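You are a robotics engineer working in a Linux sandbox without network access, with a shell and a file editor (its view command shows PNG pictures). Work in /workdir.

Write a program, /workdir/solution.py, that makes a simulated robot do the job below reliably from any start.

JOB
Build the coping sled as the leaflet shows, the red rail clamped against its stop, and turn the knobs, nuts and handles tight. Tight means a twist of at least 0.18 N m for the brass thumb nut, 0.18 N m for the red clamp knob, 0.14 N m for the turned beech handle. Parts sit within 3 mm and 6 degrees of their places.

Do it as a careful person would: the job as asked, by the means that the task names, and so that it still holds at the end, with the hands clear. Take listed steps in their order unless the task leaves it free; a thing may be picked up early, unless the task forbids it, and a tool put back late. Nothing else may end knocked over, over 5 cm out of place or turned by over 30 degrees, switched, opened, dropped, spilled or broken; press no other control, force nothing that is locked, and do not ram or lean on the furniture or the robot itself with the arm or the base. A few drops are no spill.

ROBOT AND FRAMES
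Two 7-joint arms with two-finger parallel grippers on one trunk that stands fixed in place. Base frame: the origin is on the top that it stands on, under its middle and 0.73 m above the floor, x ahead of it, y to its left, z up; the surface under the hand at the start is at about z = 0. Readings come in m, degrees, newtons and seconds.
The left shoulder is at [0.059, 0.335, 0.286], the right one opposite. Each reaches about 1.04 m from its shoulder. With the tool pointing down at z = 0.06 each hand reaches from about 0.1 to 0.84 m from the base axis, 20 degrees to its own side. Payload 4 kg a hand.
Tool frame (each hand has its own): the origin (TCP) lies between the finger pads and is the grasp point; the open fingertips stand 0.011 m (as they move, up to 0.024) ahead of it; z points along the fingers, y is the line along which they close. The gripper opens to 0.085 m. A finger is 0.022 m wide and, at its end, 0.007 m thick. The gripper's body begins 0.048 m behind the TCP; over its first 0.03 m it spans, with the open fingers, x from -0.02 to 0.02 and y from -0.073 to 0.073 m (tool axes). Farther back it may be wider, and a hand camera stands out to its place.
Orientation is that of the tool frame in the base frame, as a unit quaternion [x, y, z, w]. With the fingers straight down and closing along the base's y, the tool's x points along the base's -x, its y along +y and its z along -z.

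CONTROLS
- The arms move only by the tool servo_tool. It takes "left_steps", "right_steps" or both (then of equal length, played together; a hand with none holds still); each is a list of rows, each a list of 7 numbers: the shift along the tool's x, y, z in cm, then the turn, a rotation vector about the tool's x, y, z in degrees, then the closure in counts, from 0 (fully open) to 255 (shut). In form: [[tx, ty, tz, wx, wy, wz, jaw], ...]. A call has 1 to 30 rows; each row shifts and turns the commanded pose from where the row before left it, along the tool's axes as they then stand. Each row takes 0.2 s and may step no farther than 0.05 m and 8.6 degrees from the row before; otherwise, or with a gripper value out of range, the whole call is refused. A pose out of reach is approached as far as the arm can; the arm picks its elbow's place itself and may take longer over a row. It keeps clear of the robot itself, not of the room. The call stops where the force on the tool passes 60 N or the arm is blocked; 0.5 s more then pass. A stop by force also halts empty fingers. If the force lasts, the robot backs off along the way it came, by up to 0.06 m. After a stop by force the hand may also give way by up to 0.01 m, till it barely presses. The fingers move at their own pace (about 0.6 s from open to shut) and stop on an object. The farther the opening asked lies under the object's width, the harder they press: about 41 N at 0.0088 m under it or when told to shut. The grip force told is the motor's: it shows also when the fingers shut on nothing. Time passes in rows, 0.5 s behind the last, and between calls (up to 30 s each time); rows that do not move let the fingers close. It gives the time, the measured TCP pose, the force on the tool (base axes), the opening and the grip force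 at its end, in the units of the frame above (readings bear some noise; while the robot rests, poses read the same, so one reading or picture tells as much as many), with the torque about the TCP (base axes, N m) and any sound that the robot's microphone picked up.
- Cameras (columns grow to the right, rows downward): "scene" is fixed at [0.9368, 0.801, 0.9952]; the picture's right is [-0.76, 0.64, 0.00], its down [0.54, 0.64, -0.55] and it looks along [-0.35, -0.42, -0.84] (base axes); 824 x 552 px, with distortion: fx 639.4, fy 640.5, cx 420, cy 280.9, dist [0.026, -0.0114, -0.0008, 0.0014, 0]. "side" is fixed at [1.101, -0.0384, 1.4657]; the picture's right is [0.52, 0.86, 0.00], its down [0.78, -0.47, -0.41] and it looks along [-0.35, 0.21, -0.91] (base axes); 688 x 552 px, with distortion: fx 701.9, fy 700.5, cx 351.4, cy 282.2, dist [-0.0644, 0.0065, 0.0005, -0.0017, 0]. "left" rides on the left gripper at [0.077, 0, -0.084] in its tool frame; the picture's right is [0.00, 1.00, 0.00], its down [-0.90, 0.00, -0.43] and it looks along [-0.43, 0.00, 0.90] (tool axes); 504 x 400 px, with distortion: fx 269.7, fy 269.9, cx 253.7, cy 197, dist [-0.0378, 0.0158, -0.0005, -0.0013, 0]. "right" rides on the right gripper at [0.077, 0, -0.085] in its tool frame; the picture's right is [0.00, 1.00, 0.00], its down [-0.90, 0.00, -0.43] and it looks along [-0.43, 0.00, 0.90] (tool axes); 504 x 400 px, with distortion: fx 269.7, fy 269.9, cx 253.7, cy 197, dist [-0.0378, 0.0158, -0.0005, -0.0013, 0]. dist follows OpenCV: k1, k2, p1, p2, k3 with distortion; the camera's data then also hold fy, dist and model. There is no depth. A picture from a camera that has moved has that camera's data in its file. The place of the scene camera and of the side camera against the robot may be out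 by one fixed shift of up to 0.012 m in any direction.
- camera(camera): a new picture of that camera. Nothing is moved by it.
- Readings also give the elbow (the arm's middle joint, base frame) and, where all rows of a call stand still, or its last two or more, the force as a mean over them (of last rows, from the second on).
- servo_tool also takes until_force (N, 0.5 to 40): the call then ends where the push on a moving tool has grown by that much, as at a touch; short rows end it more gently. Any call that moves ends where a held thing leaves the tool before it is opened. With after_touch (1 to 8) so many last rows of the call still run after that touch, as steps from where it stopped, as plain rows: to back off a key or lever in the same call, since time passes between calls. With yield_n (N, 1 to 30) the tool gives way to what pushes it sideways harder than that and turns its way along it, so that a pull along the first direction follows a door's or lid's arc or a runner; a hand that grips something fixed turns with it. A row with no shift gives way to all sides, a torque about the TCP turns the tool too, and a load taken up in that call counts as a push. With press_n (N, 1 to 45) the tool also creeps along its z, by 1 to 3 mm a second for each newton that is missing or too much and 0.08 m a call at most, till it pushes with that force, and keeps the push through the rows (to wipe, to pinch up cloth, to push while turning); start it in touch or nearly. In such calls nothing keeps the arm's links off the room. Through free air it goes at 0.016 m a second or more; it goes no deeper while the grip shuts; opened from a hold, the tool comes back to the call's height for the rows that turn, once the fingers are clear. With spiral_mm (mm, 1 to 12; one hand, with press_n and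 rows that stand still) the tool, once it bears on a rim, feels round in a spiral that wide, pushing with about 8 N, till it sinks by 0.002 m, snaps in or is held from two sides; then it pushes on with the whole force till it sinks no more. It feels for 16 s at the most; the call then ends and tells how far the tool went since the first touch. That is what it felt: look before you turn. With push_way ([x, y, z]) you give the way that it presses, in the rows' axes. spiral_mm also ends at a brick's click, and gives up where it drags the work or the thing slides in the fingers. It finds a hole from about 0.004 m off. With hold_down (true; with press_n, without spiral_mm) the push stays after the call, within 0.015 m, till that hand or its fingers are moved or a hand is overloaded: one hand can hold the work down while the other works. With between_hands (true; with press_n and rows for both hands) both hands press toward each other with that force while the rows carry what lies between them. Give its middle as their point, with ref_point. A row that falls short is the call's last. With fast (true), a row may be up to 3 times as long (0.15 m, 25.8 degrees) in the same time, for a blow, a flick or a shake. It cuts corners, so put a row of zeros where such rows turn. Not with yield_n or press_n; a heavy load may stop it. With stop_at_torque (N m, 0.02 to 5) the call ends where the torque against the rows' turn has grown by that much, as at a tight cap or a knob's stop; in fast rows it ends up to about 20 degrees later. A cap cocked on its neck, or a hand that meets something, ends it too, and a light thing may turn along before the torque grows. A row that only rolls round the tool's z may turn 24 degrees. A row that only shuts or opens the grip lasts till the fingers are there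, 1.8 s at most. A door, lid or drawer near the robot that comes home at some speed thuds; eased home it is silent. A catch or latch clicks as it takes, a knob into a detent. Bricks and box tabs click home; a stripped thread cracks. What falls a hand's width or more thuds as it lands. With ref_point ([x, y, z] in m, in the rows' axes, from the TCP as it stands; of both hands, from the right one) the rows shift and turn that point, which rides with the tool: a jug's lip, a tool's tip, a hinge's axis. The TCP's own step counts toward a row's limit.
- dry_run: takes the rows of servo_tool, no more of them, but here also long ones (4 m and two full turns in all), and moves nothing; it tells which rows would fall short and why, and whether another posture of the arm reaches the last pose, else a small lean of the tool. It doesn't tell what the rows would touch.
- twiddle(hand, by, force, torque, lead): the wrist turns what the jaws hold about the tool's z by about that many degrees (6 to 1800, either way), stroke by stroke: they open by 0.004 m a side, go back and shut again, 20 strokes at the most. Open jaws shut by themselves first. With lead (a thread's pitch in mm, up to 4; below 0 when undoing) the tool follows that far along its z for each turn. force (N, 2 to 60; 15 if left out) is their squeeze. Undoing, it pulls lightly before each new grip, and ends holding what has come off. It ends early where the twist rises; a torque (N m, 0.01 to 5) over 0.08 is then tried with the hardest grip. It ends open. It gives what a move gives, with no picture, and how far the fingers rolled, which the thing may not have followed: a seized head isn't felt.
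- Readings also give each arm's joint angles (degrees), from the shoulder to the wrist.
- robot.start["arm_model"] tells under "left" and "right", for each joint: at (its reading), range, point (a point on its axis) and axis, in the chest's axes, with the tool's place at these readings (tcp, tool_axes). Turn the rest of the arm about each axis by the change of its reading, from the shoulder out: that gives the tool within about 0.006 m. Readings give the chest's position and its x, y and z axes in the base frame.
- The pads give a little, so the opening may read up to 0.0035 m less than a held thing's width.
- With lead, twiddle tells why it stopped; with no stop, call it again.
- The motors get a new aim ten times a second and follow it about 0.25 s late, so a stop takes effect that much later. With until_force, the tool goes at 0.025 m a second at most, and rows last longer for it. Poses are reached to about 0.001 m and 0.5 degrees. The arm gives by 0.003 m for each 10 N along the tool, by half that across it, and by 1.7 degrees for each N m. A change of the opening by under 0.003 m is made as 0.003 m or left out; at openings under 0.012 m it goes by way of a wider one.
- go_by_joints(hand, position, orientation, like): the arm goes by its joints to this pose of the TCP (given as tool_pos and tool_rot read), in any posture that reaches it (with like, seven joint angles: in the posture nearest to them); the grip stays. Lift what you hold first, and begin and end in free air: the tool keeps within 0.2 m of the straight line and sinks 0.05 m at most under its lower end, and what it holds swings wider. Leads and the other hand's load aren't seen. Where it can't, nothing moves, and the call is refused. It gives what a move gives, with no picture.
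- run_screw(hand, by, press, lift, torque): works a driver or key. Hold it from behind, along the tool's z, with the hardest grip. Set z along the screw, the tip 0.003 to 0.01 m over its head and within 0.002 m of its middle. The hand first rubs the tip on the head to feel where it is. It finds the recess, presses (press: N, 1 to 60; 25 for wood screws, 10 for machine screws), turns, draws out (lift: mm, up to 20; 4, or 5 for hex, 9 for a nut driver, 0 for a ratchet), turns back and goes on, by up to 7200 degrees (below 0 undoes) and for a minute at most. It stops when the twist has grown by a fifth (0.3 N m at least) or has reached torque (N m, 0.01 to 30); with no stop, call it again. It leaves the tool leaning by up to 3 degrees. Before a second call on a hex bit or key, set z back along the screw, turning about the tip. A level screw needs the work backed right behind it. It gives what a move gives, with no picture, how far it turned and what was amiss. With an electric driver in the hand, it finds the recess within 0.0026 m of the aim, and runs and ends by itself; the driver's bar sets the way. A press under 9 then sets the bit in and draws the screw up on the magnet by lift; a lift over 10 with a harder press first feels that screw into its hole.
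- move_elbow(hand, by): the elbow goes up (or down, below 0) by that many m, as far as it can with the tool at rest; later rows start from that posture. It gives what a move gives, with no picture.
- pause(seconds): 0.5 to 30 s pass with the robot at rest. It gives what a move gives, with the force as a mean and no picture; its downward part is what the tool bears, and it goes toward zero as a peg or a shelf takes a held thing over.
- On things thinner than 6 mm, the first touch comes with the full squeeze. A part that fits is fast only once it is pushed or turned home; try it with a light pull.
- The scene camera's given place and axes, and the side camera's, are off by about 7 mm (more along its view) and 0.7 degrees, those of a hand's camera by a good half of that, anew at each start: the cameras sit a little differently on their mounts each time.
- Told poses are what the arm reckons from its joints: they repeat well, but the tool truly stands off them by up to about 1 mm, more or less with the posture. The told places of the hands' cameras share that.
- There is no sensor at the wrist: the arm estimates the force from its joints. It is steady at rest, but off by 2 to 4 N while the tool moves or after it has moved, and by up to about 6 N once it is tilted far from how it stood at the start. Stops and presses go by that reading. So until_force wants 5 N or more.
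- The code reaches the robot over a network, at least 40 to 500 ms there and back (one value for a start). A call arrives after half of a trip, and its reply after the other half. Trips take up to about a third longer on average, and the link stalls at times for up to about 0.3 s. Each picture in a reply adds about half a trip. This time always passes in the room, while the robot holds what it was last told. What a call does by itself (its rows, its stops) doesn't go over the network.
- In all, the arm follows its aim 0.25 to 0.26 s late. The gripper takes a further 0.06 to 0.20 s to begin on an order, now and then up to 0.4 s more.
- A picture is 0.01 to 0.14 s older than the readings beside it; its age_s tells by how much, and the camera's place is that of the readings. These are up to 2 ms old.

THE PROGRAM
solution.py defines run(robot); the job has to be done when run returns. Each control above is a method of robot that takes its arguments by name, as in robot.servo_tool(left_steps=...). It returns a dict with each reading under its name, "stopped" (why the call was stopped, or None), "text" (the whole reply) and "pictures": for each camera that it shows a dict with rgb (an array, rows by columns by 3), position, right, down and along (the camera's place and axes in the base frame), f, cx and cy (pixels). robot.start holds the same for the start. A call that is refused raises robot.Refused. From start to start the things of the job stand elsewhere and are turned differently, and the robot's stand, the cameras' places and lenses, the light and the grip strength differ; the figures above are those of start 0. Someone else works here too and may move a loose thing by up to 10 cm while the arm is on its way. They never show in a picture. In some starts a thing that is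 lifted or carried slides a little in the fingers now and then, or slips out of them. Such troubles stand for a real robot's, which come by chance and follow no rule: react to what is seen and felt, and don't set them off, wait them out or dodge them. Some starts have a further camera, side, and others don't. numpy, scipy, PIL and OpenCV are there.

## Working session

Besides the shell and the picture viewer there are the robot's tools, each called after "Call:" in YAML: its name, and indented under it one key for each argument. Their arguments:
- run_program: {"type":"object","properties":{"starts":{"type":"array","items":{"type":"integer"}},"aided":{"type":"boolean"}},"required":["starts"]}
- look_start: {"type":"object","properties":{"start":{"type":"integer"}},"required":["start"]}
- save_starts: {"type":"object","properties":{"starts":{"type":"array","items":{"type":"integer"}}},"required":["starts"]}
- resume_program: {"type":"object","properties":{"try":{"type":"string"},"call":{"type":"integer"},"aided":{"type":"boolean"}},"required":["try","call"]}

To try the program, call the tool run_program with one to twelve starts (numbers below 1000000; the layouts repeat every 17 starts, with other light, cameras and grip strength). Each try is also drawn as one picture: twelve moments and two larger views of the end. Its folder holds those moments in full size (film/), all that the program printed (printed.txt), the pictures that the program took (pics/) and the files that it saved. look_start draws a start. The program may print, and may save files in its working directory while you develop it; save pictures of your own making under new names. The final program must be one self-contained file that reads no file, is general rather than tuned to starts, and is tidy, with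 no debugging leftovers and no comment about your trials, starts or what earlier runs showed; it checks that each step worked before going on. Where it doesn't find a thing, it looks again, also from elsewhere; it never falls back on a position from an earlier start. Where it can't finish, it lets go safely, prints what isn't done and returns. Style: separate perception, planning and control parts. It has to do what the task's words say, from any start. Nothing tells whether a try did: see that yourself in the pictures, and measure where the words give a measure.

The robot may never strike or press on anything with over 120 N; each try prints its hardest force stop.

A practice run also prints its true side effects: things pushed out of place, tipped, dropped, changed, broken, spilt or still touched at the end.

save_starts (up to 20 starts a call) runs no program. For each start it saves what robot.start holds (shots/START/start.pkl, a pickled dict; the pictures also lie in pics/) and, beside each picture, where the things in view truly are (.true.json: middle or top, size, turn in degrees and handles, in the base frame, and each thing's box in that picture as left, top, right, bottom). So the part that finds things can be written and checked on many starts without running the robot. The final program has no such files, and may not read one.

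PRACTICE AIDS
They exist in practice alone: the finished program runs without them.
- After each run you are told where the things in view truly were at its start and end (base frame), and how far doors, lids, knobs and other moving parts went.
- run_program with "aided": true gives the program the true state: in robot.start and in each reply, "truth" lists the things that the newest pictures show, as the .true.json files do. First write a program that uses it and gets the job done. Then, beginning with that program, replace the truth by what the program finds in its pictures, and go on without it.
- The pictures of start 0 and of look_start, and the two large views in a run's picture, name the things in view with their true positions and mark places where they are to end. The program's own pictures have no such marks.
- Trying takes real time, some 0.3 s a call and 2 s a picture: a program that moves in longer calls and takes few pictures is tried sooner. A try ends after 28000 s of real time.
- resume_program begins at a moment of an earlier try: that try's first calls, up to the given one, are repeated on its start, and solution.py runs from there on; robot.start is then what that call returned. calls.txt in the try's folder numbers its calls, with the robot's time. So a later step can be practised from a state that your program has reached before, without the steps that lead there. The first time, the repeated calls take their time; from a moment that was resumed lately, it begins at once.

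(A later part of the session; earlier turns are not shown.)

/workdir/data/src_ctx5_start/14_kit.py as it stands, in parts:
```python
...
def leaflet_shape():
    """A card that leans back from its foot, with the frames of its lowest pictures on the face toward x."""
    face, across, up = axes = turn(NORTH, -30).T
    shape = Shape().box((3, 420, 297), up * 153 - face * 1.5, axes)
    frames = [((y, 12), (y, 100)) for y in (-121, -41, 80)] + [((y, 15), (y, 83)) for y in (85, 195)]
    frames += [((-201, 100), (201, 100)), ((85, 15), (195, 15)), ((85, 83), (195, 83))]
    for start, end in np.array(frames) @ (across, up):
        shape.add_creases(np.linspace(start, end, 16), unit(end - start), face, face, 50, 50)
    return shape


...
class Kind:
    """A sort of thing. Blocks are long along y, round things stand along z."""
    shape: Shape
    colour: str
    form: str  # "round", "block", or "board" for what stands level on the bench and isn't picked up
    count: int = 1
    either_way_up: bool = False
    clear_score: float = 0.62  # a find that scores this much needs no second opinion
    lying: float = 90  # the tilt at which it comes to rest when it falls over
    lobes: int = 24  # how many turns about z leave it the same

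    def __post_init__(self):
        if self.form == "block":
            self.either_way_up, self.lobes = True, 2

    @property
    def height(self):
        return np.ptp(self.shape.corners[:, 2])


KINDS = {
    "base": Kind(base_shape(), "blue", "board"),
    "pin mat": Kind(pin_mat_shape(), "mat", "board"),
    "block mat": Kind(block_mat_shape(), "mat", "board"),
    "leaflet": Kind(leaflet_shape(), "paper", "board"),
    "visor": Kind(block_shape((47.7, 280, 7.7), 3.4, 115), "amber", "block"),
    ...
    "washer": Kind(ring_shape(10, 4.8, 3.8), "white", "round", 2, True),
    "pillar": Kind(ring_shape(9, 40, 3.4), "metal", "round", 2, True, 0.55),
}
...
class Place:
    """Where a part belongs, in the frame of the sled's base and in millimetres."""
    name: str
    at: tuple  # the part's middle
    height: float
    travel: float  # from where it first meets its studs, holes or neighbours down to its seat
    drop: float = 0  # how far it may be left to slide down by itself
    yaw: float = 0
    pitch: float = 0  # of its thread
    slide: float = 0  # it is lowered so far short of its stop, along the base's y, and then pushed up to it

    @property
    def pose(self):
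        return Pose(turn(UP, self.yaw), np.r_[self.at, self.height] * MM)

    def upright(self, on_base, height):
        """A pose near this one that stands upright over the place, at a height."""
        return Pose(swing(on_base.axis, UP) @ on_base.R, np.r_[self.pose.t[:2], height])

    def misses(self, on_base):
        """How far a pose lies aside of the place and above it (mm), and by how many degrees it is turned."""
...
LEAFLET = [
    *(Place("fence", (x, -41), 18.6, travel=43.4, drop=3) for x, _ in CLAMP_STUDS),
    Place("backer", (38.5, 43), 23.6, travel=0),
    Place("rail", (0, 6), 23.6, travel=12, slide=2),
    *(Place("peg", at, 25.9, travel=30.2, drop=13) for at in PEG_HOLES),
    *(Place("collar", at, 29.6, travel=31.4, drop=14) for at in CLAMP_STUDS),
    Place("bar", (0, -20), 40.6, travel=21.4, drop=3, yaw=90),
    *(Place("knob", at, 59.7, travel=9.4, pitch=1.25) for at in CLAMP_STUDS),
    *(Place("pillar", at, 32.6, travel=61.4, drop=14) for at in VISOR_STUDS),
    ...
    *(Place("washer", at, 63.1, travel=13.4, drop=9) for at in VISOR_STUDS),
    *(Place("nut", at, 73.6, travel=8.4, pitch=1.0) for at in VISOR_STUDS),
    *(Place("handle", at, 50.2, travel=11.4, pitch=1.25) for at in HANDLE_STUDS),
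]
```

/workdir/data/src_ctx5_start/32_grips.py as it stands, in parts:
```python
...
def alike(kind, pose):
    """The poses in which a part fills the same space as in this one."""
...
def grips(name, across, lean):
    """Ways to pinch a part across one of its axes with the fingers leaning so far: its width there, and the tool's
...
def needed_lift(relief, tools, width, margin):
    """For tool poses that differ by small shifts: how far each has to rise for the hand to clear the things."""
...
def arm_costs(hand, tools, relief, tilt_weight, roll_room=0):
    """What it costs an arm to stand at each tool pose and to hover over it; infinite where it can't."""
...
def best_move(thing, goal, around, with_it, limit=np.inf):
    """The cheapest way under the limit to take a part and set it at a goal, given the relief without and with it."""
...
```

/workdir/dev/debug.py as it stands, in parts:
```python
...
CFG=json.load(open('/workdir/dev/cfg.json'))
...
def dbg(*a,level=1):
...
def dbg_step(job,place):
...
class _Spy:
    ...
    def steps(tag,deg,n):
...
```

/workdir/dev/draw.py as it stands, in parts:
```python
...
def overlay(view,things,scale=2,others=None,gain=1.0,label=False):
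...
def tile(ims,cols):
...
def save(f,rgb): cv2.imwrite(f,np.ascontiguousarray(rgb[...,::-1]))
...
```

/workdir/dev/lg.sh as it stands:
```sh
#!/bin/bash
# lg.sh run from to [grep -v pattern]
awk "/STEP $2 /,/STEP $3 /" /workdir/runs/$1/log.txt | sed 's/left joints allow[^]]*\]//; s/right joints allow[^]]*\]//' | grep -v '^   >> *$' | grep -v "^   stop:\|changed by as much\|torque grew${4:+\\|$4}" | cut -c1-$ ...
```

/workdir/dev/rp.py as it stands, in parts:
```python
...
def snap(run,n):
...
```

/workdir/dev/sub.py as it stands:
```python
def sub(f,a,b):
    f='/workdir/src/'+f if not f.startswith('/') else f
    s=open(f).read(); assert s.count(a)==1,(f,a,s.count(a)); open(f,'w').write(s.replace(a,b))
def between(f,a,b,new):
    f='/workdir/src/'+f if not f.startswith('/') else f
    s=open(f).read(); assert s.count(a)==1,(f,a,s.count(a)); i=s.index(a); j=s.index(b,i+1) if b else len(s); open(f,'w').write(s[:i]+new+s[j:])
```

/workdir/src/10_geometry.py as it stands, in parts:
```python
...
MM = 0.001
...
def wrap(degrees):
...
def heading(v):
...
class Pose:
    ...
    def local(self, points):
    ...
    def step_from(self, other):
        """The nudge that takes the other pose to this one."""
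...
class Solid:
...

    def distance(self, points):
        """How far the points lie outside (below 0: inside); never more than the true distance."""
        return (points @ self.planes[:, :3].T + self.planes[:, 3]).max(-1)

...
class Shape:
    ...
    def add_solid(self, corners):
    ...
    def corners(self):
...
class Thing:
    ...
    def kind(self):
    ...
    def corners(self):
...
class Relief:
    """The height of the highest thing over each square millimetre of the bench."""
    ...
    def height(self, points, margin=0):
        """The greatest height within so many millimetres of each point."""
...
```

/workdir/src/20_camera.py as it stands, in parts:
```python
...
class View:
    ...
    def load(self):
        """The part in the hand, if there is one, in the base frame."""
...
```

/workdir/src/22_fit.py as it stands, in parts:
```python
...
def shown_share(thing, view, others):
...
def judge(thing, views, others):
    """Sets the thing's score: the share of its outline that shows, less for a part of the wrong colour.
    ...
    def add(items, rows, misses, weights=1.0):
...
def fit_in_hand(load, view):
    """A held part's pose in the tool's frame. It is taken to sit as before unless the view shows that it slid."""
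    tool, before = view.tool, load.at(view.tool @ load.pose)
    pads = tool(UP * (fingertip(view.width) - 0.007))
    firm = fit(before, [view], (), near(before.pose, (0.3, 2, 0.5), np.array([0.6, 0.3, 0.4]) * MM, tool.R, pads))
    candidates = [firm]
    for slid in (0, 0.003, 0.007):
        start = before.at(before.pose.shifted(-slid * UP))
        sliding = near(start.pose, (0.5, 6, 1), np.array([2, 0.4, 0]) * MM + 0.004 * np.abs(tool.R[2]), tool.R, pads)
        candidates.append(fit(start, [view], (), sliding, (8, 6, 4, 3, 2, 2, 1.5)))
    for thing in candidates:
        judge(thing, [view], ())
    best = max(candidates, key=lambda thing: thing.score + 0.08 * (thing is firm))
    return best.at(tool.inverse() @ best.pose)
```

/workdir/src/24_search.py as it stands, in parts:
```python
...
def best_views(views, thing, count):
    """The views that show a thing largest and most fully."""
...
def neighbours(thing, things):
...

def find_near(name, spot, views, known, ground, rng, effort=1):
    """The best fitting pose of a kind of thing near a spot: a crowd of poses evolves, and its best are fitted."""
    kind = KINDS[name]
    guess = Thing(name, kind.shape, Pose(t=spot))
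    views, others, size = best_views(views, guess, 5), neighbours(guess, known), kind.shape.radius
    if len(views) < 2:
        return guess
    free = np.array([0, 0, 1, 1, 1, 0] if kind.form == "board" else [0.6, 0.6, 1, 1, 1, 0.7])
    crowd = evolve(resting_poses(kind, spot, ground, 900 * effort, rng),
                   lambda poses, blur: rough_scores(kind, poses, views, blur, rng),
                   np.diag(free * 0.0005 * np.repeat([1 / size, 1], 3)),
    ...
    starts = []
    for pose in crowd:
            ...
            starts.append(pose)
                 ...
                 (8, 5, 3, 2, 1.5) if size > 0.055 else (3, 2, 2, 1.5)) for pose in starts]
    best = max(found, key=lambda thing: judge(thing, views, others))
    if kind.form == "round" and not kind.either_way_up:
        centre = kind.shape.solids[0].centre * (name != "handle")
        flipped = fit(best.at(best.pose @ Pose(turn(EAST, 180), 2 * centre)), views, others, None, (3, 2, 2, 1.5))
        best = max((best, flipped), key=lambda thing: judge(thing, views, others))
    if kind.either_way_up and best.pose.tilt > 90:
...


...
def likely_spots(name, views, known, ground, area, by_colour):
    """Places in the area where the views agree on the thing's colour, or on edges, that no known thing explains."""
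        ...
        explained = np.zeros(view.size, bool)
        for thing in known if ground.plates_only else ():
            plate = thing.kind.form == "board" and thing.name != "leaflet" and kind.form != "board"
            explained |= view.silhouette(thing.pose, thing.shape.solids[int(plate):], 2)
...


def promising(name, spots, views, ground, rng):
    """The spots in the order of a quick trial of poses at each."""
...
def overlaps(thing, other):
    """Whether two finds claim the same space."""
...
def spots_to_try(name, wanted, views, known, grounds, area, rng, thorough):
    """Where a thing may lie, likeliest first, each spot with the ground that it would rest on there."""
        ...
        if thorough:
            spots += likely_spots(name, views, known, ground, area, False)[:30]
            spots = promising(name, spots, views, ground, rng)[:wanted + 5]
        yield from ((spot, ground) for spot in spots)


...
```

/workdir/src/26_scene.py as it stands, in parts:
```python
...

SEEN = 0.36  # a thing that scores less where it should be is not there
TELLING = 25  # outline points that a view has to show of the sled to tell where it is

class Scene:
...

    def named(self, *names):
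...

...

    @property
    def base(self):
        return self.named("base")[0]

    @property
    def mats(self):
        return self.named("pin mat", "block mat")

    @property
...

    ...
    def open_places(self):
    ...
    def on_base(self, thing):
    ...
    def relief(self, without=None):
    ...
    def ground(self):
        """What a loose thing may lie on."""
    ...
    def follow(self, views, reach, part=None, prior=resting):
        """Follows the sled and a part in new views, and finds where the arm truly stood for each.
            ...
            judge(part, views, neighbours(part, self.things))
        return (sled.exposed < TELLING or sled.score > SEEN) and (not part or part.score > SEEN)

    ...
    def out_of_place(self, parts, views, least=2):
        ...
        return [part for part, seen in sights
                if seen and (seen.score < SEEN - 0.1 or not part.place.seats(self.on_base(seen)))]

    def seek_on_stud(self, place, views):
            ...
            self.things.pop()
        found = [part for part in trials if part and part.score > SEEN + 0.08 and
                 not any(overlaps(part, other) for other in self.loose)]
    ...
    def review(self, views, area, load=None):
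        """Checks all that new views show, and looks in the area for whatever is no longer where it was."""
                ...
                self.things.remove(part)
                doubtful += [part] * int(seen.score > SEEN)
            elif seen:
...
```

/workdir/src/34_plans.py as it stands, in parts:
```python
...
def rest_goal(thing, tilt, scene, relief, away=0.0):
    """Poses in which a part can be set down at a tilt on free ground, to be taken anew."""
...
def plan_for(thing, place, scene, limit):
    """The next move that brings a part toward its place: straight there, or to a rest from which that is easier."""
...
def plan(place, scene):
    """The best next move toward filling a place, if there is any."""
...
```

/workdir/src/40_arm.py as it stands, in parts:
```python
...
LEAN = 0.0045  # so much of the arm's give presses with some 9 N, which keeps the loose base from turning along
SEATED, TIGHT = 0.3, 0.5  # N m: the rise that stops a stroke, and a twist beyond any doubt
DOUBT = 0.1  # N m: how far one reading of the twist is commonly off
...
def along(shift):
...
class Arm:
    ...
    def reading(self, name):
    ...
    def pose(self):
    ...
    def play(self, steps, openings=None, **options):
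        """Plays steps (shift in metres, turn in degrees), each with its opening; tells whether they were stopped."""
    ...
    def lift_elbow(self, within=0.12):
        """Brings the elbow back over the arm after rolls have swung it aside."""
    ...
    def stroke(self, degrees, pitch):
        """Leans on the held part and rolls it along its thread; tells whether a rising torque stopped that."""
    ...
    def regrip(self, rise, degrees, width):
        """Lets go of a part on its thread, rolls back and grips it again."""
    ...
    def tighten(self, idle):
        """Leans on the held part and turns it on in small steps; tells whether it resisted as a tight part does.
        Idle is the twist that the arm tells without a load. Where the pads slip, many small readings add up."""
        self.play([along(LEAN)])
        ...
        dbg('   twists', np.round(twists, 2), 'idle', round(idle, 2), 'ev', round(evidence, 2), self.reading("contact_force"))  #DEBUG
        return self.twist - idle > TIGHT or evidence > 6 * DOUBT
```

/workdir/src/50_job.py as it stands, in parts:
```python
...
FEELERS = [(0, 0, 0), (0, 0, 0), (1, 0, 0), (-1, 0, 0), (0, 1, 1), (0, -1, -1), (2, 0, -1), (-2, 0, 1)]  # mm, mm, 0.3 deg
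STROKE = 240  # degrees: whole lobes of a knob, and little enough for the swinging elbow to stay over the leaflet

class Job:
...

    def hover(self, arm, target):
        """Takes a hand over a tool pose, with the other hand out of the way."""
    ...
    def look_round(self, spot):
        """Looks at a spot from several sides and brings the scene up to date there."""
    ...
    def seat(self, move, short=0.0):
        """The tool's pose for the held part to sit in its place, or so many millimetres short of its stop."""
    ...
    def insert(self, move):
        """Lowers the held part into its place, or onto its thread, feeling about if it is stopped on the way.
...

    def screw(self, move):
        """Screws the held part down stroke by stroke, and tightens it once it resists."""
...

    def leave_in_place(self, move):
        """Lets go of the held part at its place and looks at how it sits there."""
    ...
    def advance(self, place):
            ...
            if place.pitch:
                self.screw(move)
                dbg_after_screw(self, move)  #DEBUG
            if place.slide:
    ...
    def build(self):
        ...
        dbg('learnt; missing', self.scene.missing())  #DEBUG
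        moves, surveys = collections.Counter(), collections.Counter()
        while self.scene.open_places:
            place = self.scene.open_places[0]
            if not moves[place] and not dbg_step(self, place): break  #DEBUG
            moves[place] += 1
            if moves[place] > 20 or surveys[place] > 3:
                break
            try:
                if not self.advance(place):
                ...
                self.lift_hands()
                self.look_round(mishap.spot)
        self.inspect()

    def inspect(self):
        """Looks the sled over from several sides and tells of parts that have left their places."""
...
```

```bash
cd /workdir; for r in 017_start7 017_start8 016_start1; do W=170 dev/lg.sh $r 16 18 "fly\|aim\|   w[0-9]" | grep -B3 -A1 "twists" | grep -v "^--" | cut -c1-170; done; grep -h "undo\|slip fwd\|redo\|twiddle\|^nut\|^knob\|^handle" runs/01*/log.txt | cut -c1-220 | head -40
```

```text
   stroke t=1103.7 total 1800 above -0.5 side [-0.6 -0.2] F [-2.9  1.2  5.7] Tz 0.2 j7 85.5 w 0.0259 elbow z 0.53 stop False
   stroke t=1115.5 total 2040 above -1.4 side [-0.6 -0.1] F [-2.7  1.9  4.8] Tz 0.05 j7 81.8 w 0.0259 elbow z 0.51 stop False
   stroke t=1125.6 total 2279 above -4.4 side [0.3 0.5] F [-1.3  0.3  1.2] Tz 0.36 j7 82.8 w 0.0263 elbow z 0.51 stop False
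   twists [0.23 0.15 0.12 0.15 0.12 0.1  0.37 0.35 0.24 0.19 0.23 0.05] idle 0.09 ev 1.1 [-0.8 -1.3  0.2]
   tight after 2279 deg, above -5.3
   stroke t=1253.5 total 1800 above -1.4 side [-1.3  0.7] F [-3.7  1.4  6.9] Tz 0.18 j7 67.9 w 0.0259 elbow z 0.56 stop False
   stroke t=1262.8 total 2040 above -2.5 side [-1.   0.6] F [-5.1 -0.6  5.5] Tz 0.19 j7 66.4 w 0.0259 elbow z 0.55 stop False
   stroke t=1271.2 total 2182 above -2.5 side [-0.7  0.7] F [ 0.5 -0.6  0. ] Tz -0.06 j7 11.4 w 0.0259 elbow z 0.65 stop True
   twists [ 0.24  0.08  0.13  0.31  0.34  0.03  0.17 -0.04  0.03  0.15  0.39  0.44] idle 0.09 ev 1.07 [ 0.9 -0.1  2.4]
   tight after 2182 deg, above -3.8
   stroke t=1035.4 total 1800 above -0.0 side [-1.  -0.7] F [-2.7  2.2 10.2] Tz -0.06 j7 79.6 w 0.026 elbow z 0.55 stop False
   stroke t=1044.8 total 2040 above -0.7 side [-0.7 -0.6] F [-3.4  1.2  9.9] Tz -0.12 j7 78.5 w 0.026 elbow z 0.54 stop False
   stroke t=1052.9 total 2177 above -0.8 side [-0.3 -0.8] F [-0.8  1.9 -0.2] Tz -0.21 j7 14.1 w 0.026 elbow z 0.63 stop True
   twists [0.09 0.17 0.22 0.11 0.25 0.16 0.21 0.09 0.05 0.44 0.28 0.23] idle -0.02 ev 1.1 [-0.7  1.6  4.4]
   tight after 2177 deg, above -3.1
   stroke t=1206.7 total 2040 above -0.4 side [-0.5  0.1] F [-4.3  3.2 11.5] Tz -0.1 j7 69.4 w 0.026 elbow z 0.57 stop False
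   stroke t=1216.8 total 2280 above -3.6 side [-0.5  0. ] F [-3.2  1.3  4.6] Tz 0.01 j7 67.4 w 0.026 elbow z 0.56 stop False
   stroke t=1223.1 total 2284 above -2.6 side [-1.   0.1] F [-2.6  2.1 -0.3] Tz -0.02 j7 -61.5 w 0.0265 elbow z 0.62 stop True
   twists [0.23 0.3  0.2  0.1  0.08 0.15 0.29 0.43 0.09 0.11 0.09 0.04] idle 0.04 ev 0.91 [-3.1  2.8  1. ]
   tight after 2284 deg, above -2.6
   stroke t=1002.9 total 1800 above -0.6 side [0.7 0.1] F [-0.8  0.3  7. ] Tz 0.17 j7 66.9 w 0.026 elbow z 0.54 stop False
   stroke t=1012.4 total 2040 above -1.2 side [0.7 0.3] F [ 0.5 -0.6  7. ] Tz 0.12 j7 67.0 w 0.026 elbow z 0.53 stop False
   stroke t=1020.9 total 2181 above -2.4 side [-0.4  0.8] F [1.6 0.6 1. ] Tz -0.03 j7 4.5 w 0.026 elbow z 0.63 stop True
   twists [0.23 0.1  0.11 0.19 0.15 0.07 0.18 0.33 0.29] idle 0.09 [ 1.  -0.6  3.4]
   tight after 2181 deg, above -3.9
   stroke t=1175.5 total 1800 above -1.3 side [0.5 0.5] F [-0.1  0.7  5.2] Tz 0.12 j7 60.3 w 0.026 elbow z 0.56 stop False
   stroke t=1185.6 total 2040 above -1.7 side [0.7 0.8] F [-0.3  1.4  7.3] Tz 0.16 j7 60.0 w 0.026 elbow z 0.57 stop False
   stroke t=1195.2 total 2192 above -3.0 side [-0.5  1.1] F [ 0.4 -0.9 -0.7] Tz 0.07 j7 10.6 w 0.0269 elbow z 0.65 stop True
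   NOT TIGHT twists [0.11 0.03 0.13 0.09 0.28 0.3  0.14 0.24 0.2  0.07 0.03 0.03] idle 0.08 [-0.3  1.   0.7]
   stroke t=1212.7 total 2240 above -5.5 side [-0.2  0.9] F [-0.3  1.   0.7] Tz 0.11 j7 -53.5 w 0.0263 elbow z 0.59 stop False
   stroke t=1216.4 total 2251 above -5.3 side [-1.   0.9] F [-1.  -0.7 -0.4] Tz 0.13 j7 -47.2 w 0.0263 elbow z 0.61 stop True
   twists [0.18 0.16 0.14 0.1  0.22 0.32 0.37] idle 0.06 [ 1.  -0.4  3. ]
   tight after 2251 deg, above -6.0
nut
   slip fwd [0.14 0.15 0.21 0.25 0.23 0.3  0.18 0.16 0.16 0.3  0.41 0.32 0.17 0.21] F [0.6 0.3 2.6] w 0.0268 dz -2.4 j7 79.4
   undo [-0.11 -0.13 -0.1  -0.12 -0.12 -0.13 -0.24 -0.3  -0.15 -0.19 -0.12 -0.1
   redo [0.02 0.18 0.24 0.24 0.31 0.3  0.29 0.44 0.3  0.23 0.26 0.12 0.06 0.07] F [ 2.3 -0.8  2.4] w 0.026 dz -1.8 j7 90.0
   twiddle ['fingers rolled: 2.0', 'strokes: 2', 'stopped: the twist at the wrist rose to the torque asked for']
handle
   undo [-0.23 -0.22 -0.23 -0.21 -0.25 -0.24 -0.22 -0.08 -0.08 -0.1  -0.08 -0.17
   redo [-0.05 -0.06  0.08  0.04  0.11  0.03  0.04  0.14  0.18  0.27  0.31  0.26
   twiddle ['fingers rolled: 1.0', 'strokes: 2', 'stopped: the twist at the wrist rose to the torque asked for']
nut
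   slip fwd [0.43 0.54 0.42 0.26 0.22 0.25 0.32 0.47 0.58 0.52 0.38 0.32 0.2  0.04] F [0.5 0.2 0.8] w 0.026 dz -3.2 j7 55.0
   undo [-0.14 -0.1  -0.18 -0.09  0.02 -0.04 -0.05  0.02 -0.03  0.08  0.2   0.11
   redo [0.08 0.08 0.08 0.17 0.16 0.04 0.05 0.28 0.23 0.2  0.38 0.23 0.61 0.52] F [1.9 0.3 6.3] w 0.0264 dz -1.5 j7 62.8
   twiddle ['fingers rolled: 1.0', 'strokes: 2', 'stopped: the twist at the wrist rose to the torque asked for']
handle
   undo [-0.07 -0.1   0.09 -0.08 -0.07 -0.02 -0.05 -0.02  0.01  0.01  0.08 -0.06
   redo [0.12 0.12 0.14 0.2  0.28 0.3  0.3  0.34 0.24 0.34 0.39 0.62 0.64 0.77] F [-2.9  1.1 11.2] w 0.0312 dz -1.4 j7 -56.7
   twiddle ['fingers rolled: 1.0', 'strokes: 2', 'stopped: the twist at the wrist rose to the torque asked for']
```

```bash
cd /workdir; cp -r src data/src_ctx6_start; W=200 dev/lg.sh 017_start5 8 9 "fly\|aim" | head -30; ls runs/017_start5/snap* | tail -5; ls runs/017_start5/*.png runs/017_start5/film | head -20
```

```text
STEP 8 bar clock 518.8 real 829 cpu 75
  t=519 move bar [0.462 0.403 0.014] tilt 0 sc 0.79 left c0.6 tilts 0/0 w26 gaps 8/4 drop 0 -> place
   w055 base 0.66/71 [ 0.6 -0.8  0. ] [-0.  0. -0.] slack [ 0.1 -0.1 -0.1] | bar 0.81 [-0.1 -0.6  0. ] [ 0.4  0.  -0.3]
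   gripped w 26.0/26.0 F 35.6 off [-0.6  0.1 -0.6]
   INJECTED slip at [0.567 0.181 0.121]
   MISHAP the bar slipped out
   looked round [0.567 0.181 0.121] missing {}
   NO PLAN
   surveyed, missing {}
   NO PLAN
   surveyed, missing {}
   NO PLAN
   surveyed, missing {}
   NO PLAN
   >> left hand out of reach, approached as far as the arm can: row 1
   surveyed, missing {}
   final fence kept [ 0.2 -0.1  0.4] seen (np.float64(0.68), array([0.5, 0.6, 0.2]))
   final fence kept [ 0.3 -0.6  0.5] seen (np.float64(0.44), array([0.3, 0.5, 0.2]))
   final backer kept [1.  0.  0.2] seen (np.float64(0.84), array([0.4, 0.4, 0.6]))
   final rail kept [0.8 0.5 0.1] seen (np.float64(0.67), array([0.5, 0.9, 0.3]))
   final peg kept [ 0.5 -0.3  0.1] seen (np.float64(0.6), array([0.5, 0.2, 0.1]))
   final peg kept [ 1.1 -0.1  2.6] seen (np.float64(0.59), array([ 1.1, -0.1,  2.5]))
   final collar kept [ 0.6 -0.2  0. ] seen (np.float64(0.56), array([0.7, 0.1, 0.1]))
   final collar kept [ 0.8 -0.3  0. ] seen (np.float64(0.55), array([0.9, 0.6, 0. ]))
runs/017_start5/snap059.pkl
runs/017_start5/snap074.pkl
runs/017_start5/snap089.pkl
runs/017_start5/snap104.pkl
runs/017_start5/snap119.pkl
runs/017_start5/film.png

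runs/017_start5/film:
00_0s.png
01_27s.png
02_80s.png
03_116s.png
04_143s.png
05_185s.png
06_239s.png
07_299s.png
08_373s.png
09_518s.png
10_649s.png
11_780s.png
```

```bash
cd /workdir; export OMP_NUM_THREADS=1 OPENBLAS_NUM_THREADS=1; python3 dev/mont.py dev/o.png 3 0.55 runs/017_start5/v05[678]_round.jpg; cd dev; cat > p3.py <<'E'
from rp import *
sc,vs,st=snap('017_start5',59)
bar=sc.named('bar')[0]; ob=sc.on_base(bar); print(ob.t*1000, ob.tilt, heading(ob.R[:,1]), bar.score)
around,with_it=sc.relief(bar),sc.relief()
for tilt in (0,):
    g=rest_goal(bar,tilt,sc,around); print(len(g.poses.t)); print(best_move(bar,g,around,with_it))
starts=alike(bar.kind,bar.pose)
for across in (0,2):
  for lean in range(-180,180,15):
    width,tools,costs=grips('bar',across,lean)
    if not len(costs): continue
    for k in range(4):
        ac=arm_costs('left',starts[k]@tools[costs.argmin()],with_it,0.6)
        if np.isfinite(ac):
            p=starts[k]@tools
            l=np.maximum(needed_lift(around,p,width,1),needed_lift(with_it,p,width+0.006,1))
            print(across,lean,k,round(float(ac),2),'min lift',(l.min()*1000).round(1), (needed_lift(around,p,width,1).min()*1000).round(1), (needed_lift(with_it,p,width+0.006,1).min()*1000).round(1))
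E
python3 p3.py
```

```text
[211.24040658  69.48642937   7.28140411] 0.0005842882589511349 93.81435487115435 0.7314290357841137
38
None
0 -180 2 0.18 min lift 66.1 61.3 66.1
0 -180 3 0.11 min lift 66.1 61.3 66.1
0 -165 2 0.67 min lift 71.1 66.3 71.1
0 -165 3 0.09 min lift 71.3 66.6 71.3
0 -150 2 0.57 min lift 77.9 73.1 77.9
0 -150 3 0.28 min lift 80.0 75.2 80.0
0 -135 2 0.93 min lift 87.1 83.1 87.1
0 -135 3 0.61 min lift 89.2 85.5 89.2
0 -120 3 1.13 min lift 102.0 99.1 102.0
0 -15 0 0.95 min lift 70.9 66.1 70.9
0 -15 1 0.73 min lift 70.6 65.8 70.6
0 0 0 0.18 min lift 65.6 60.8 65.6
0 0 1 0.11 min lift 65.6 60.8 65.6
0 15 0 0.68 min lift 70.6 65.8 70.6
0 15 1 0.09 min lift 70.9 66.1 70.9
0 30 0 0.57 min lift 78.6 73.9 78.6
0 30 1 0.28 min lift 80.7 75.9 80.7
0 45 0 0.93 min lift 87.8 83.8 87.8
0 45 1 0.61 min lift 90.0 86.2 90.0
0 60 1 1.13 min lift 102.8 99.9 102.8
0 165 2 0.95 min lift 71.3 66.6 71.3
0 165 3 0.72 min lift 71.1 66.3 71.1
```

View /workdir/dev/o.png

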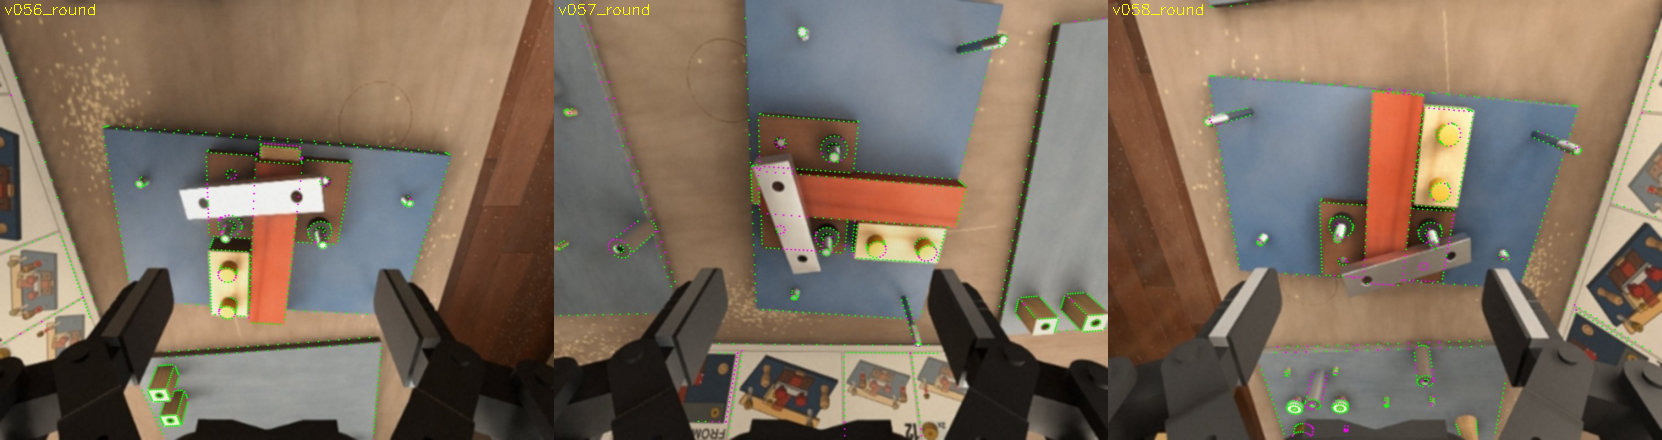

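```bash
cd /workdir/dev; export OMP_NUM_THREADS=1 OPENBLAS_NUM_THREADS=1; cat > p3.py <<'E'
from rp import *
sc,vs,st=snap('017_start5',59)
bar=sc.named('bar')[0]; print(bar.pose.t,bar.pose.tilt,bar.score)
sc2,vs2,st=snap('017_start5',56)
print([t.name for t in sc2.named('bar')], st['area'], st['load'])
others=neighbours(bar,sc.things); bv=best_views(vs2,bar,5)
print(judge(bar,bv,others),bar.score,bar.exposed,[round(shown_share(bar,v,others),2) for v in bv])
save('o.png',tile([overlay(v,[bar],1,others=others) for v in vs2],3))
for n in (74,89,104):
    s,_,_=snap('017_start5',n); b=s.named('bar')[0]; print(n,b.pose.t.round(3),b.score,[ (t.name,t.pose.t.round(3)) for t in s.things if t is not b and np.linalg.norm(t.pose.t-b.pose.t)<0.06])
E
python3 p3.py
```

```text
[0.34835409 0.10789671 0.00728231] 5.7299301617651404e-11 0.7314290357841137
[] [array([0.36707302, 0.76707302]), array([-0.01925964,  0.38074036])] None
26.328311483630852 0.670821288501843 71.0 [0.02, 0.02, 0.02]
74 [0.348 0.108 0.007] 0.7314290357841137 []
89 [0.348 0.108 0.007] 0.7314290357841137 []
104 [0.348 0.108 0.007] 0.7314290357841137 []
```

View /workdir/dev/o.png

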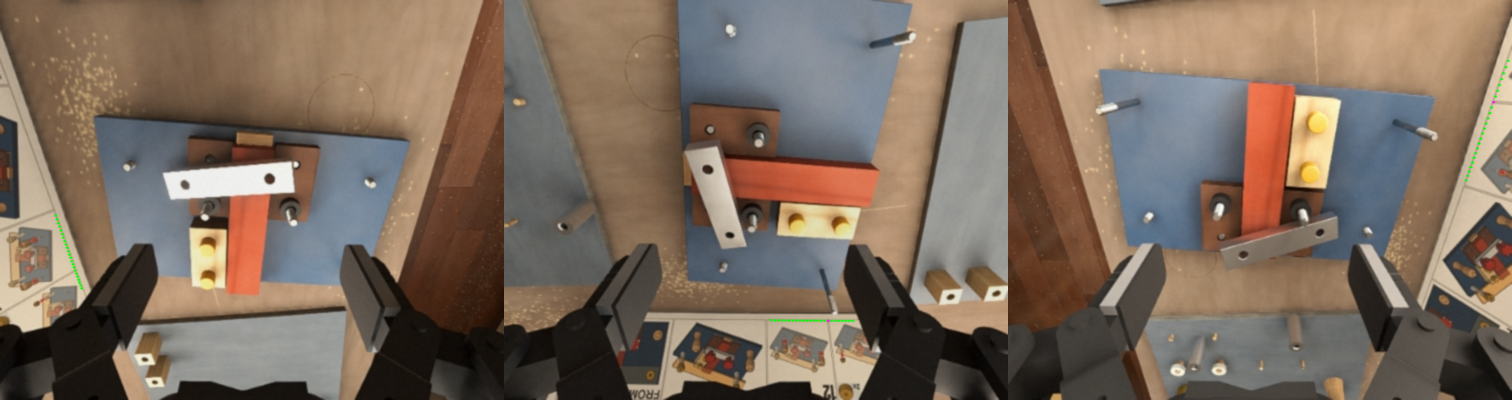

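```bash
cd /workdir; export OMP_NUM_THREADS=1 OPENBLAS_NUM_THREADS=1; python3 - <<'E'
import sys; sys.path.insert(0,'/workdir/dev')
from sub import *
# in-hand fit
sub('22_fit.py','''    best = max(candidates, key=lambda thing: thing.score + 0.08 * (thing is firm))
''','''    best = max(candidates, key=lambda thing: thing.score + 0.08 * (thing is firm)
               - 0.02 * np.degrees(np.linalg.norm(thing.pose.step_from(before.pose)[:3])))
''')
# finds
sub('24_search.py','''def find_near(name, spot''','''def weigh(thing, views, others, ground):
    """Judges a find, which counts for little where it is all but hidden or sunk into the ground."""
    judge(thing, views, others)
    if thing.kind.form != "board":
        lowest = thing.corners[np.argsort(thing.corners[:, 2])[:8]]
        sunk = thing.name != "peg" and 0.003 < np.median(ground.height(lowest) - lowest[:, 2]) < 0.012
        shown = max(shown_share(thing, view, others) for view in views)
        thing.score *= min(shown / 0.3, 1) * (0.6 if sunk else 1)
    return (thing.score - 0.3) * thing.exposed


def find_near(name, spot''')
sub('24_search.py','''    best = max(found, key=lambda thing: judge(thing, views, others))
    if kind.form == "round" and not kind.either_way_up:''','''    best = max(found, key=lambda thing: weigh(thing, views, others, ground))
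    if kind.form == "round" and not kind.either_way_up:''')
sub('24_search.py','''        best = max((best, flipped), key=lambda thing: judge(thing, views, others))''','''        best = max((best, flipped), key=lambda thing: weigh(thing, views, others, ground))''')
# thresholds
sub('14_kit.py','''    lobes: int = 24  # how many turns about z leave it the same
''','''    lobes: int = 24  # how many turns about z leave it the same
    least_score: float = 0.36  # if it scores less where it should be, it is not there
''')
sub('14_kit.py','"metal", "round", 2, True, 0.55),','"metal", "round", 2, True, 0.55, least_score=0.29),')
sub('26_scene.py','''SEEN = 0.36  # a thing that scores less where it should be is not there
''','')
sub('26_scene.py','''(sled.exposed < TELLING or sled.score > SEEN) and (not part or part.score > SEEN)''','''(sled.exposed < TELLING or sled.margin > 0) and (not part or part.margin > 0)''')
sub('26_scene.py','seen.score < SEEN - 0.1 or','seen.margin < -0.1 or')
sub('26_scene.py','part.score > SEEN + 0.08 and','part.score > 0.44 and')
sub('26_scene.py','[part] * int(seen.score > SEEN)','[part] * int(seen.margin > 0)')
sub('10_geometry.py','''    def distance(self, points):
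        return self.shape.distance(self.pose.local(points))
''','''    @property
    def margin(self):
        """By how much its score passes the least that shows it to be there."""
        return self.score - self.kind.least_score

    def distance(self, points):
        return self.shape.distance(self.pose.local(points))
''')
# threads
sub('14_kit.py','''    pitch: float = 0  # of its thread
''','''    pitch: float = 0  # of its thread
    turns: float = 0  # that take it down its thread
''')
sub('14_kit.py','travel=9.4, pitch=1.25)','travel=9.4, pitch=1.25, turns=6)')
sub('14_kit.py','travel=8.4, pitch=1.0)','travel=8.4, pitch=1.0, turns=6)')
sub('14_kit.py','travel=11.4, pitch=1.25)','travel=11.4, pitch=1.25, turns=3)')
between('50_job.py','    def screw(self, move):','    def leave_in_place(self, move):','''    def screw(self, move, turns):
        """Screws the held part down by strokes, of which about so many turns are to go, and tightens it.
        It is taken as tight after two signs of that in a row, or three if they come early."""
        arm, place = self.arms[move.hand], move.goal.place
        arm.lift_elbow(0.05)
        start, low, idle = arm.pose, self.seat(move).t[2], [arm.twist]
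        to_go, rolled, resists, signs = 360 * turns, 0, False, 0
        dbg(f'   screw from j7 {arm.roll} above {(start.t[2]-low)*1000:.1f} to go {to_go:.0f}', level=2)  #DEBUG
        for _ in range(int(to_go / STROKE) + 12):
            tightening = resists
            stopped = not tightening and arm.stroke(STROKE / 2 - rolled, place.pitch * MM)
            sign = tightening and arm.tighten(np.median(idle))
            turned = wrap(heading(start.R.T @ arm.pose.R[:, 0])) - rolled
            to_go, rolled, signs = to_go - turned, rolled + turned, sign and signs + sign
            dbg(f'   stroke t={arm.reply["clock"]} to go {to_go:.0f} above {(arm.pose.t[2]-low)*1000:.1f} side {((arm.pose.t-start.t)[:2]*1000).round(1)} F {arm.reading("contact_force")} Tz {arm.twist} j7 {arm.roll} w {arm.width} elbow z {arm.reading("elbow")[2]:.2f} stop {stopped}', level=2)  #DEBUG
            if signs >= (2 if to_go < 150 else 3):
                dbg(f'   tight with {to_go:.0f} deg to go, above {(arm.pose.t[2]-low)*1000:.1f}')  #DEBUG
                self.tightened.add(place)
                arm.play([along(-LEAN / 2)])
                return
            resists = sign if tightening else stopped or to_go < 90
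            back = 60 * round((rolled + STROKE / 2) / 60)
            arm.regrip(max(low - arm.pose.t[2], 0.001) if stopped or sign else LEAN, back, move.width)
            rolled -= back
            idle.append(arm.twist)
        if to_go < -720:
            print(f"Not sure: a {place.name} has had all its turns, but doesn't feel tight.")
            self.tightened.add(place)

''')
sub('50_job.py','''                self.screw(move)
''','''                left = place.misses(scene.on_base(part))[1] / place.pitch if part else place.turns
                self.screw(move, np.clip(left, 0, place.turns))
''')
sub('40_arm.py','''        """Leans on the held part and turns it on in small steps; tells whether it resisted as a tight part does.
        Idle is the twist that the arm tells without a load. Where the pads slip, many small readings add up."""''','''        """Leans on the held part and turns it on in small steps. Gives how many signs of a tight part it met: two
        for a twist beyond doubt, one for many small ones as where the pads slip. Idle is the twist without a load."""''')
sub('40_arm.py','''        return self.twist - idle > TIGHT or evidence > 6 * DOUBT''','''        return 2 if self.twist - idle > TIGHT else int(evidence > 5 * DOUBT)''')
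# time budget
sub('50_job.py','''        moves, surveys = collections.Counter(), collections.Counter()
        while self.scene.open_places:
            place = self.scene.open_places[0]
            if not moves[place] and not dbg_step(self, place): break  #DEBUG
            moves[place] += 1
            if moves[place] > 20 or surveys[place] > 3:
                break
''','''        spent, surveys = collections.Counter(), collections.Counter()
        while self.scene.open_places:
            place, began = self.scene.open_places[0], self.clock
            if not spent[place] and not dbg_step(self, place): break  #DEBUG
            if self.clock > CFG.get('limit', 1e9): break  #DEBUG
            if spent[place] > PATIENCE or surveys[place] > 3:
                break
''')
sub('50_job.py','''                self.look_round(mishap.spot)
        self.inspect()''','''                self.look_round(mishap.spot)
            spent[place] += self.clock - began
        self.inspect()''')
sub('50_job.py','''    def hover(self, arm, target):''','''    @property
    def clock(self):
        return max(arm.reply["clock"] for arm in self.arms.values())

    def hover(self, arm, target):''')
sub('50_job.py','''STROKE = 240''','''PATIENCE = 900  # seconds that may be spent on one place
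STROKE = 240''')
E
grep -n "SEEN" src/*.py dev/debug.py; cd dev; cat > p3.py <<'E'
from rp import *
import time
sc,vs,st=snap('017_start5',56); t=time.time()
sc.review(vs,st['area']); bar=sc.named('bar')[0]; ob=sc.on_base(bar); print(ob.t*1000, ob.tilt, heading(ob.R[:,1]), bar.score,time.time()-t)
m=plan(LEAFLET[8],sc); print(m and (m.cost,m.hand,m.goal.place and 'place',m.take_gap,m.width))
E
python3 p3.py; grep -n "looked round\|INJ" ../runs/017_start6/log.txt | tail -n +1 | head -30
```

```text
103:   looked round [ 0.549 -0.063  0.016] missing {}
148:   INJECTED slip at [0.563 0.201 0.12 ]
153:   looked round [0.563 0.201 0.12 ] missing {}
213:   looked round [0.605 0.657 0.019] missing {}
271:   INJECTED slip at [0.714 0.348 0.125]
276:   looked round [0.714 0.348 0.125] missing {}
284:   looked round [0.706 0.303 0.008] missing {}
297:   looked round [ 0.589 -0.03   0.017] missing {}
307:   looked round [ 0.589 -0.03   0.017] missing {}
318:   looked round [ 0.589 -0.03   0.017] missing {}
328:   looked round [ 0.523 -0.078  0.017] missing {}
347:   INJECTED slip at [0.545 0.112 0.151]
354:   looked round [0.545 0.112 0.151] missing {}
402:   INJECTED slip at [0.424 0.273 0.119]
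408:   looked round [0.424 0.273 0.119] missing {}
467:   INJECTED slip at [0.513 0.508 0.136]
472:   looked round [0.513 0.508 0.136] missing {}
490:   looked round [0.652 0.301 0.102] missing {}
569:   looked round [0.654 0.301 0.072] missing {}
614:   looked round [0.655 0.3   0.072] missing {}
662:   looked round [0.657 0.3   0.071] missing {}
704:   looked round [0.656 0.3   0.071] missing {}
744:   looked round [0.658 0.3   0.072] missing {}
785:   looked round [0.658 0.3   0.072] missing {}
830:   looked round [0.659 0.299 0.072] missing {}
873:   looked round [0.661 0.299 0.071] missing {}
914:   looked round [0.66  0.298 0.072] missing {}
956:   looked round [0.662 0.297 0.072] missing {}
994:   looked round [0.661 0.297 0.072] missing {}
1036:   looked round [0.663 0.296 0.072] missing {}Traceback (most recent call last):
  File "/workdir/dev/p3.py", line 4, in <module>
    sc.review(vs,st['area']); bar=sc.named('bar')[0]; ob=sc.on_base(bar); print(ob.t*1000, ob.tilt, heading(ob.R[:,1]), bar.score,time.time()-t)
                                  ~~~~~~~~~~~~~~~^^^
IndexError: list index out of range
```

```bash
cd /workdir/dev; export OMP_NUM_THREADS=1 OPENBLAS_NUM_THREADS=1; cat > p3.py <<'E'
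from rp import *
import time
sc,vs,st=snap('017_start5',56); t=time.time()
sc.follow(vs,0.12); T=np.array([0.548,0.212,0.041]); rng=sc.rng
for g in (sc.ground(),Relief(sc.things)):
    for col in (True,False):
        sp=likely_spots('bar',vs,sc.things,g,st['area'],col)
        print(g.plates_only,col,len(sp),[(k,(s-T).round(3).tolist()) for k,s in enumerate(sp) if np.linalg.norm((s-T)[:2])<0.06][:6])
    for k in range(3):
        f=find_near('bar',T+[0,0,0.005],vs,sc.things,g,rng,2); print('  near',f.pose.t.round(3),round(f.pose.tilt),round(f.score,2),[o.name for o in sc.things if overlaps(f,o)])
for s,g in spots_to_try('bar',1,vs,sc.things,[sc.ground(),Relief(sc.things)],st['area'],rng,True):
    f=find_near('bar',s,vs,sc.things,g,rng,2); print((s-T).round(3),f.pose.t.round(3),round(f.score,2))
E
python3 p3.py
```

```text
True True 14 [(0, [-0.055, -0.006, -0.017])]
True False 19 [(6, [-0.055, -0.006, -0.017])]
  near [0.547 0.213 0.04 ] 14 0.81 []
  near [0.547 0.213 0.04 ] 14 0.81 []
  near [0.547 0.213 0.04 ] 14 0.81 []
False True 15 [(0, [-0.013, -0.003, 0.006])]
False False 19 [(2, [-0.016, -0.051, 0.018]), (3, [0.044, 0.015, 0.006])]
  near [0.547 0.213 0.04 ] 14 0.81 []
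  near [0.547 0.213 0.04 ] 14 0.81 []
  near [0.547 0.213 0.04 ] 14 0.81 []
[-0.181 -0.084 -0.029] [0.353 0.109 0.013] 0.59
[-0.133  0.048 -0.029] [ 0.408  0.25  -0.003] 0.12
[ 0.173 -0.057 -0.029] [0.73  0.193 0.008] 0.25
[-0.124  0.021 -0.029] [0.396 0.253 0.019] 0.17
[ 0.104  0.147 -0.029] [0.663 0.373 0.008] 0.22
[ 0.02   0.138 -0.029] [0.567 0.367 0.008] 0.16
[-0.181  0.048  0.002] [0.349 0.263 0.007] 0.18
[-0.181 -0.021  0.003] [0.37  0.196 0.034] 0.4
[-0.181  0.036  0.002] [0.353 0.227 0.013] 0.43
[-0.181 -0.099  0.003] [0.358 0.111 0.02 ] 0.45
[-0.181 -0.063  0.003] [0.362 0.146 0.024] 0.43
[-0.013 -0.003  0.006] [0.547 0.213 0.04 ] 0.81
```

```bash
cd /workdir; export OMP_NUM_THREADS=1 OPENBLAS_NUM_THREADS=1; python3 - <<'E'
import sys; sys.path.insert(0,'/workdir/dev')
from sub import *
sub('14_kit.py','''    frames = [((y, 12)''','''    shape.add_solid([(x - 3, y, z) for y in (-208, 208) for x, z in ((0, 0), (-148, 0), (-148, 256))])  # room behind
    frames = [((y, 12)''')
sub('24_search.py','''        for thing in known if ground.plates_only else ():
''','''        for thing in (thing for thing in known if ground.plates_only or thing.name == "leaflet"):
''')
sub('24_search.py','''            spots += likely_spots(name, views, known, ground, area, False)[:30]
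            spots = promising(name, spots, views, ground, rng)[:wanted + 5]''','''            more = spots[wanted:] + likely_spots(name, views, known, ground, area, False)[:30]
            spots[wanted:] = promising(name, more, views, ground, rng)[:5]''')
E
cd dev; cat > p3.py <<'E'
from rp import *
import time
print(KINDS['leaflet'].shape.solids[0].corners.round(4))
for seed in range(3):
    sc,vs,st=snap('017_start5',56); t=time.time(); sc.rng=np.random.default_rng(seed)
    sc.review(vs,st['area']); bar=sc.named('bar')[0]; ob=sc.on_base(bar); print(ob.t*1000, ob.tilt, heading(ob.R[:,1]), bar.score,time.time()-t)
m=plan(LEAFLET[8],sc); print(m and (m.cost,m.hand,m.goal.place and 'place',m.take_gap,m.width))
E
python3 p3.py; sed -n 462,492p ../runs/017_start6/log.txt | cut -c1-170 | grep -v fly
```

```text
[[-0.0048 -0.21    0.0024]
 [-0.1533 -0.21    0.2596]
 [-0.0048  0.21    0.0024]
 [-0.1533  0.21    0.2596]
 [-0.0022 -0.21    0.0039]
 [-0.1507 -0.21    0.2611]
 [-0.0022  0.21    0.0039]
 [-0.1507  0.21    0.2611]]
[ 21.25685384 -49.65895076  40.29201708] 13.82228508834041 14.281725382968892 0.8072698244136575 8.785500526428223
[ 21.25598783 -49.65854981  40.29080208] 13.821857407529265 -165.71711885867413 0.8061628395684192 8.875510454177856
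[ 21.25681208 -49.65813878  40.28987112] 13.825381130861832 -165.7208317047779 0.8061474595811966 8.653631925582886
(np.float64(0.6794714054255754), 'left', 'place', np.float64(0.008), np.float64(0.026))
  t=1587 move nut [0.459 0.382 0.022] tilt 89 sc 0.62 left c6.9 tilts 32/60 w26 gaps 5/4 drop 1 -> rest 0 [0.559 0.556 0.017]
   w133 base 0.62/240 [ 0.2 -0.4 -0. ] [-0. -0. -0.] slack [ 0.4 -0.1  0.2] | nut 0.68 [ 0.3 -0.5  0. ] [-0.1 -0.4 -0.6]
   gripped w 26.5/26.2 F 38.7 off [-0.   0.2 -0.5]
   >> heard: thud
   INJECTED slip at [0.513 0.508 0.136]
   MISHAP the nut slipped out
   looked round [0.513 0.508 0.136] missing {}
  t=1618 move nut [0.549 0.482 0.012] tilt 0 sc 0.71 left c0.4 tilts 0/0 w26 gaps 8/4 drop 0 -> place
   w137 base 0.81/51 [-0.5 -0.3 -0. ] [ 0.  -0.  -0.1] slack [ 0.3 -0.  -0.1] | nut 0.69 [-0.2  0.2  0. ] [-0.1  0.1  0. ]
   gripped w 26.8/26.2 F 38.9 off [-0.   0.4  0.2]
   w138 base 0.73/180 [-0.1  0.3  0. ] [-0.  -0.   0.1] slack [ 0.1 -0.1 -0. ] | held 0.54 [-0.1  0.  -0. ] [ 0.  -0.2  0. ]
   w139 base 0.75/165 [ 0.  -0.1 -0. ] [0. 0. 0.] slack [ 0.2 -0.2 -0.1] | held 0.50 [-0.  0. -0.] [-0.  -0.1 -0. ]
   aim miss [-0.38 -0.58] [-0.25 -0.16 -0.21]
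   in: above 6.2 (depth 5.9 travel 8.4) side [0.6 0.7] F [ 0.  -2.5 -0.4]
   screw from j7 14.2 above 6.2
   stroke t=1648.5 total 120 above 1.3 side [-0.1 -0.1] F [-1.2 -1.8  0.5] Tz 0.02 j7 91.0 w 0.0268 elbow z 0.46 stop False
   MISHAP the nut slipped out
   >> left hand out of reach, approached as far as the arm can: row 1
   looked round [0.652 0.301 0.102] missing {}
  t=1667 move nut [0.652 0.3   0.069] tilt 0 sc 0.66 left c0.4 tilts 0/0 w26 gaps 5/4 drop 0 -> place
```

```bash
cd /workdir; export OMP_NUM_THREADS=1 OPENBLAS_NUM_THREADS=1; python3 - <<'E'
import sys; sys.path.insert(0,'/workdir/dev')
from sub import *
sub('14_kit.py','''[(x - 3, y, z) for y in (-208, 208) for x, z in ((0, 0), (-148, 0), (-148, 256))])  # room behind''','''[(x, y, z) for y in (-208, 208) for x, z in ((-3, 0), (-151, 0), (-151, 256))])''')
sub('14_kit.py','''    """A card that leans back from its foot, with the frames of its lowest pictures on the face toward x."""''','''    """A card that leans back from its foot, with the room behind it and the frames of its lowest pictures."""''')
E
cd dev; cat > p3.py <<'E'
from rp import *
import time
for seed in range(2):
    sc,vs,st=snap('017_start6',134); t=time.time(); sc.rng=np.random.default_rng(seed)
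    sc.review(vs,st['area']); print([(n.pose.t.round(3),round(n.pose.tilt),round(n.score,2)) for n in sc.named('nut')],time.time()-t)
n=sc.named('nut')[-1]
m=plan_for(n,LEAFLET[16],sc,np.inf); print(m and (m.cost,m.hand,m.goal.place and 'place',m.end.tilt,180-(m.start@m.grip).tilt,180-(m.end@m.grip).tilt,m.take_gap,m.width))
E
python3 p3.py; cat u4.py | head -30
```

```text
[(array([0.423, 0.278, 0.074]), 0, np.float64(0.53)), (array([0.549, 0.482, 0.016]), 180, np.float64(0.59))] 5.518160104751587
[(array([0.423, 0.278, 0.074]), 0, np.float64(0.53)), (array([0.549, 0.482, 0.016]), 180, np.float64(0.59))] 4.616077184677124
(np.float64(9.782226956339004), 'left', None, np.float64(89.99999999990999), np.float64(60.00000000015285), np.float64(29.99999999996996), np.float64(0.008), np.float64(0.0262))
from draw import *
import sys,time
def one(s):
    views,mounts=load_views(s); sc=Scene(); t=time.time(); ok=sc.learn(views)
    low=min(sc.loose,key=lambda t:t.score)
    return f'{s} {ok} {time.time()-t:.0f}s missing {sc.missing()} {against_truth(s,sc.things)} boards {[round(float(b.score),2) for b in sc.named("base","pin mat","block mat","leaflet")]} lowest {low.name} {low.score:.2f}'
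if __name__=='__main__':
  from multiprocessing import Pool
  with Pool(2) as P:
    for r in P.imap(one,eval(sys.argv[1])): print(r,flush=True)
```

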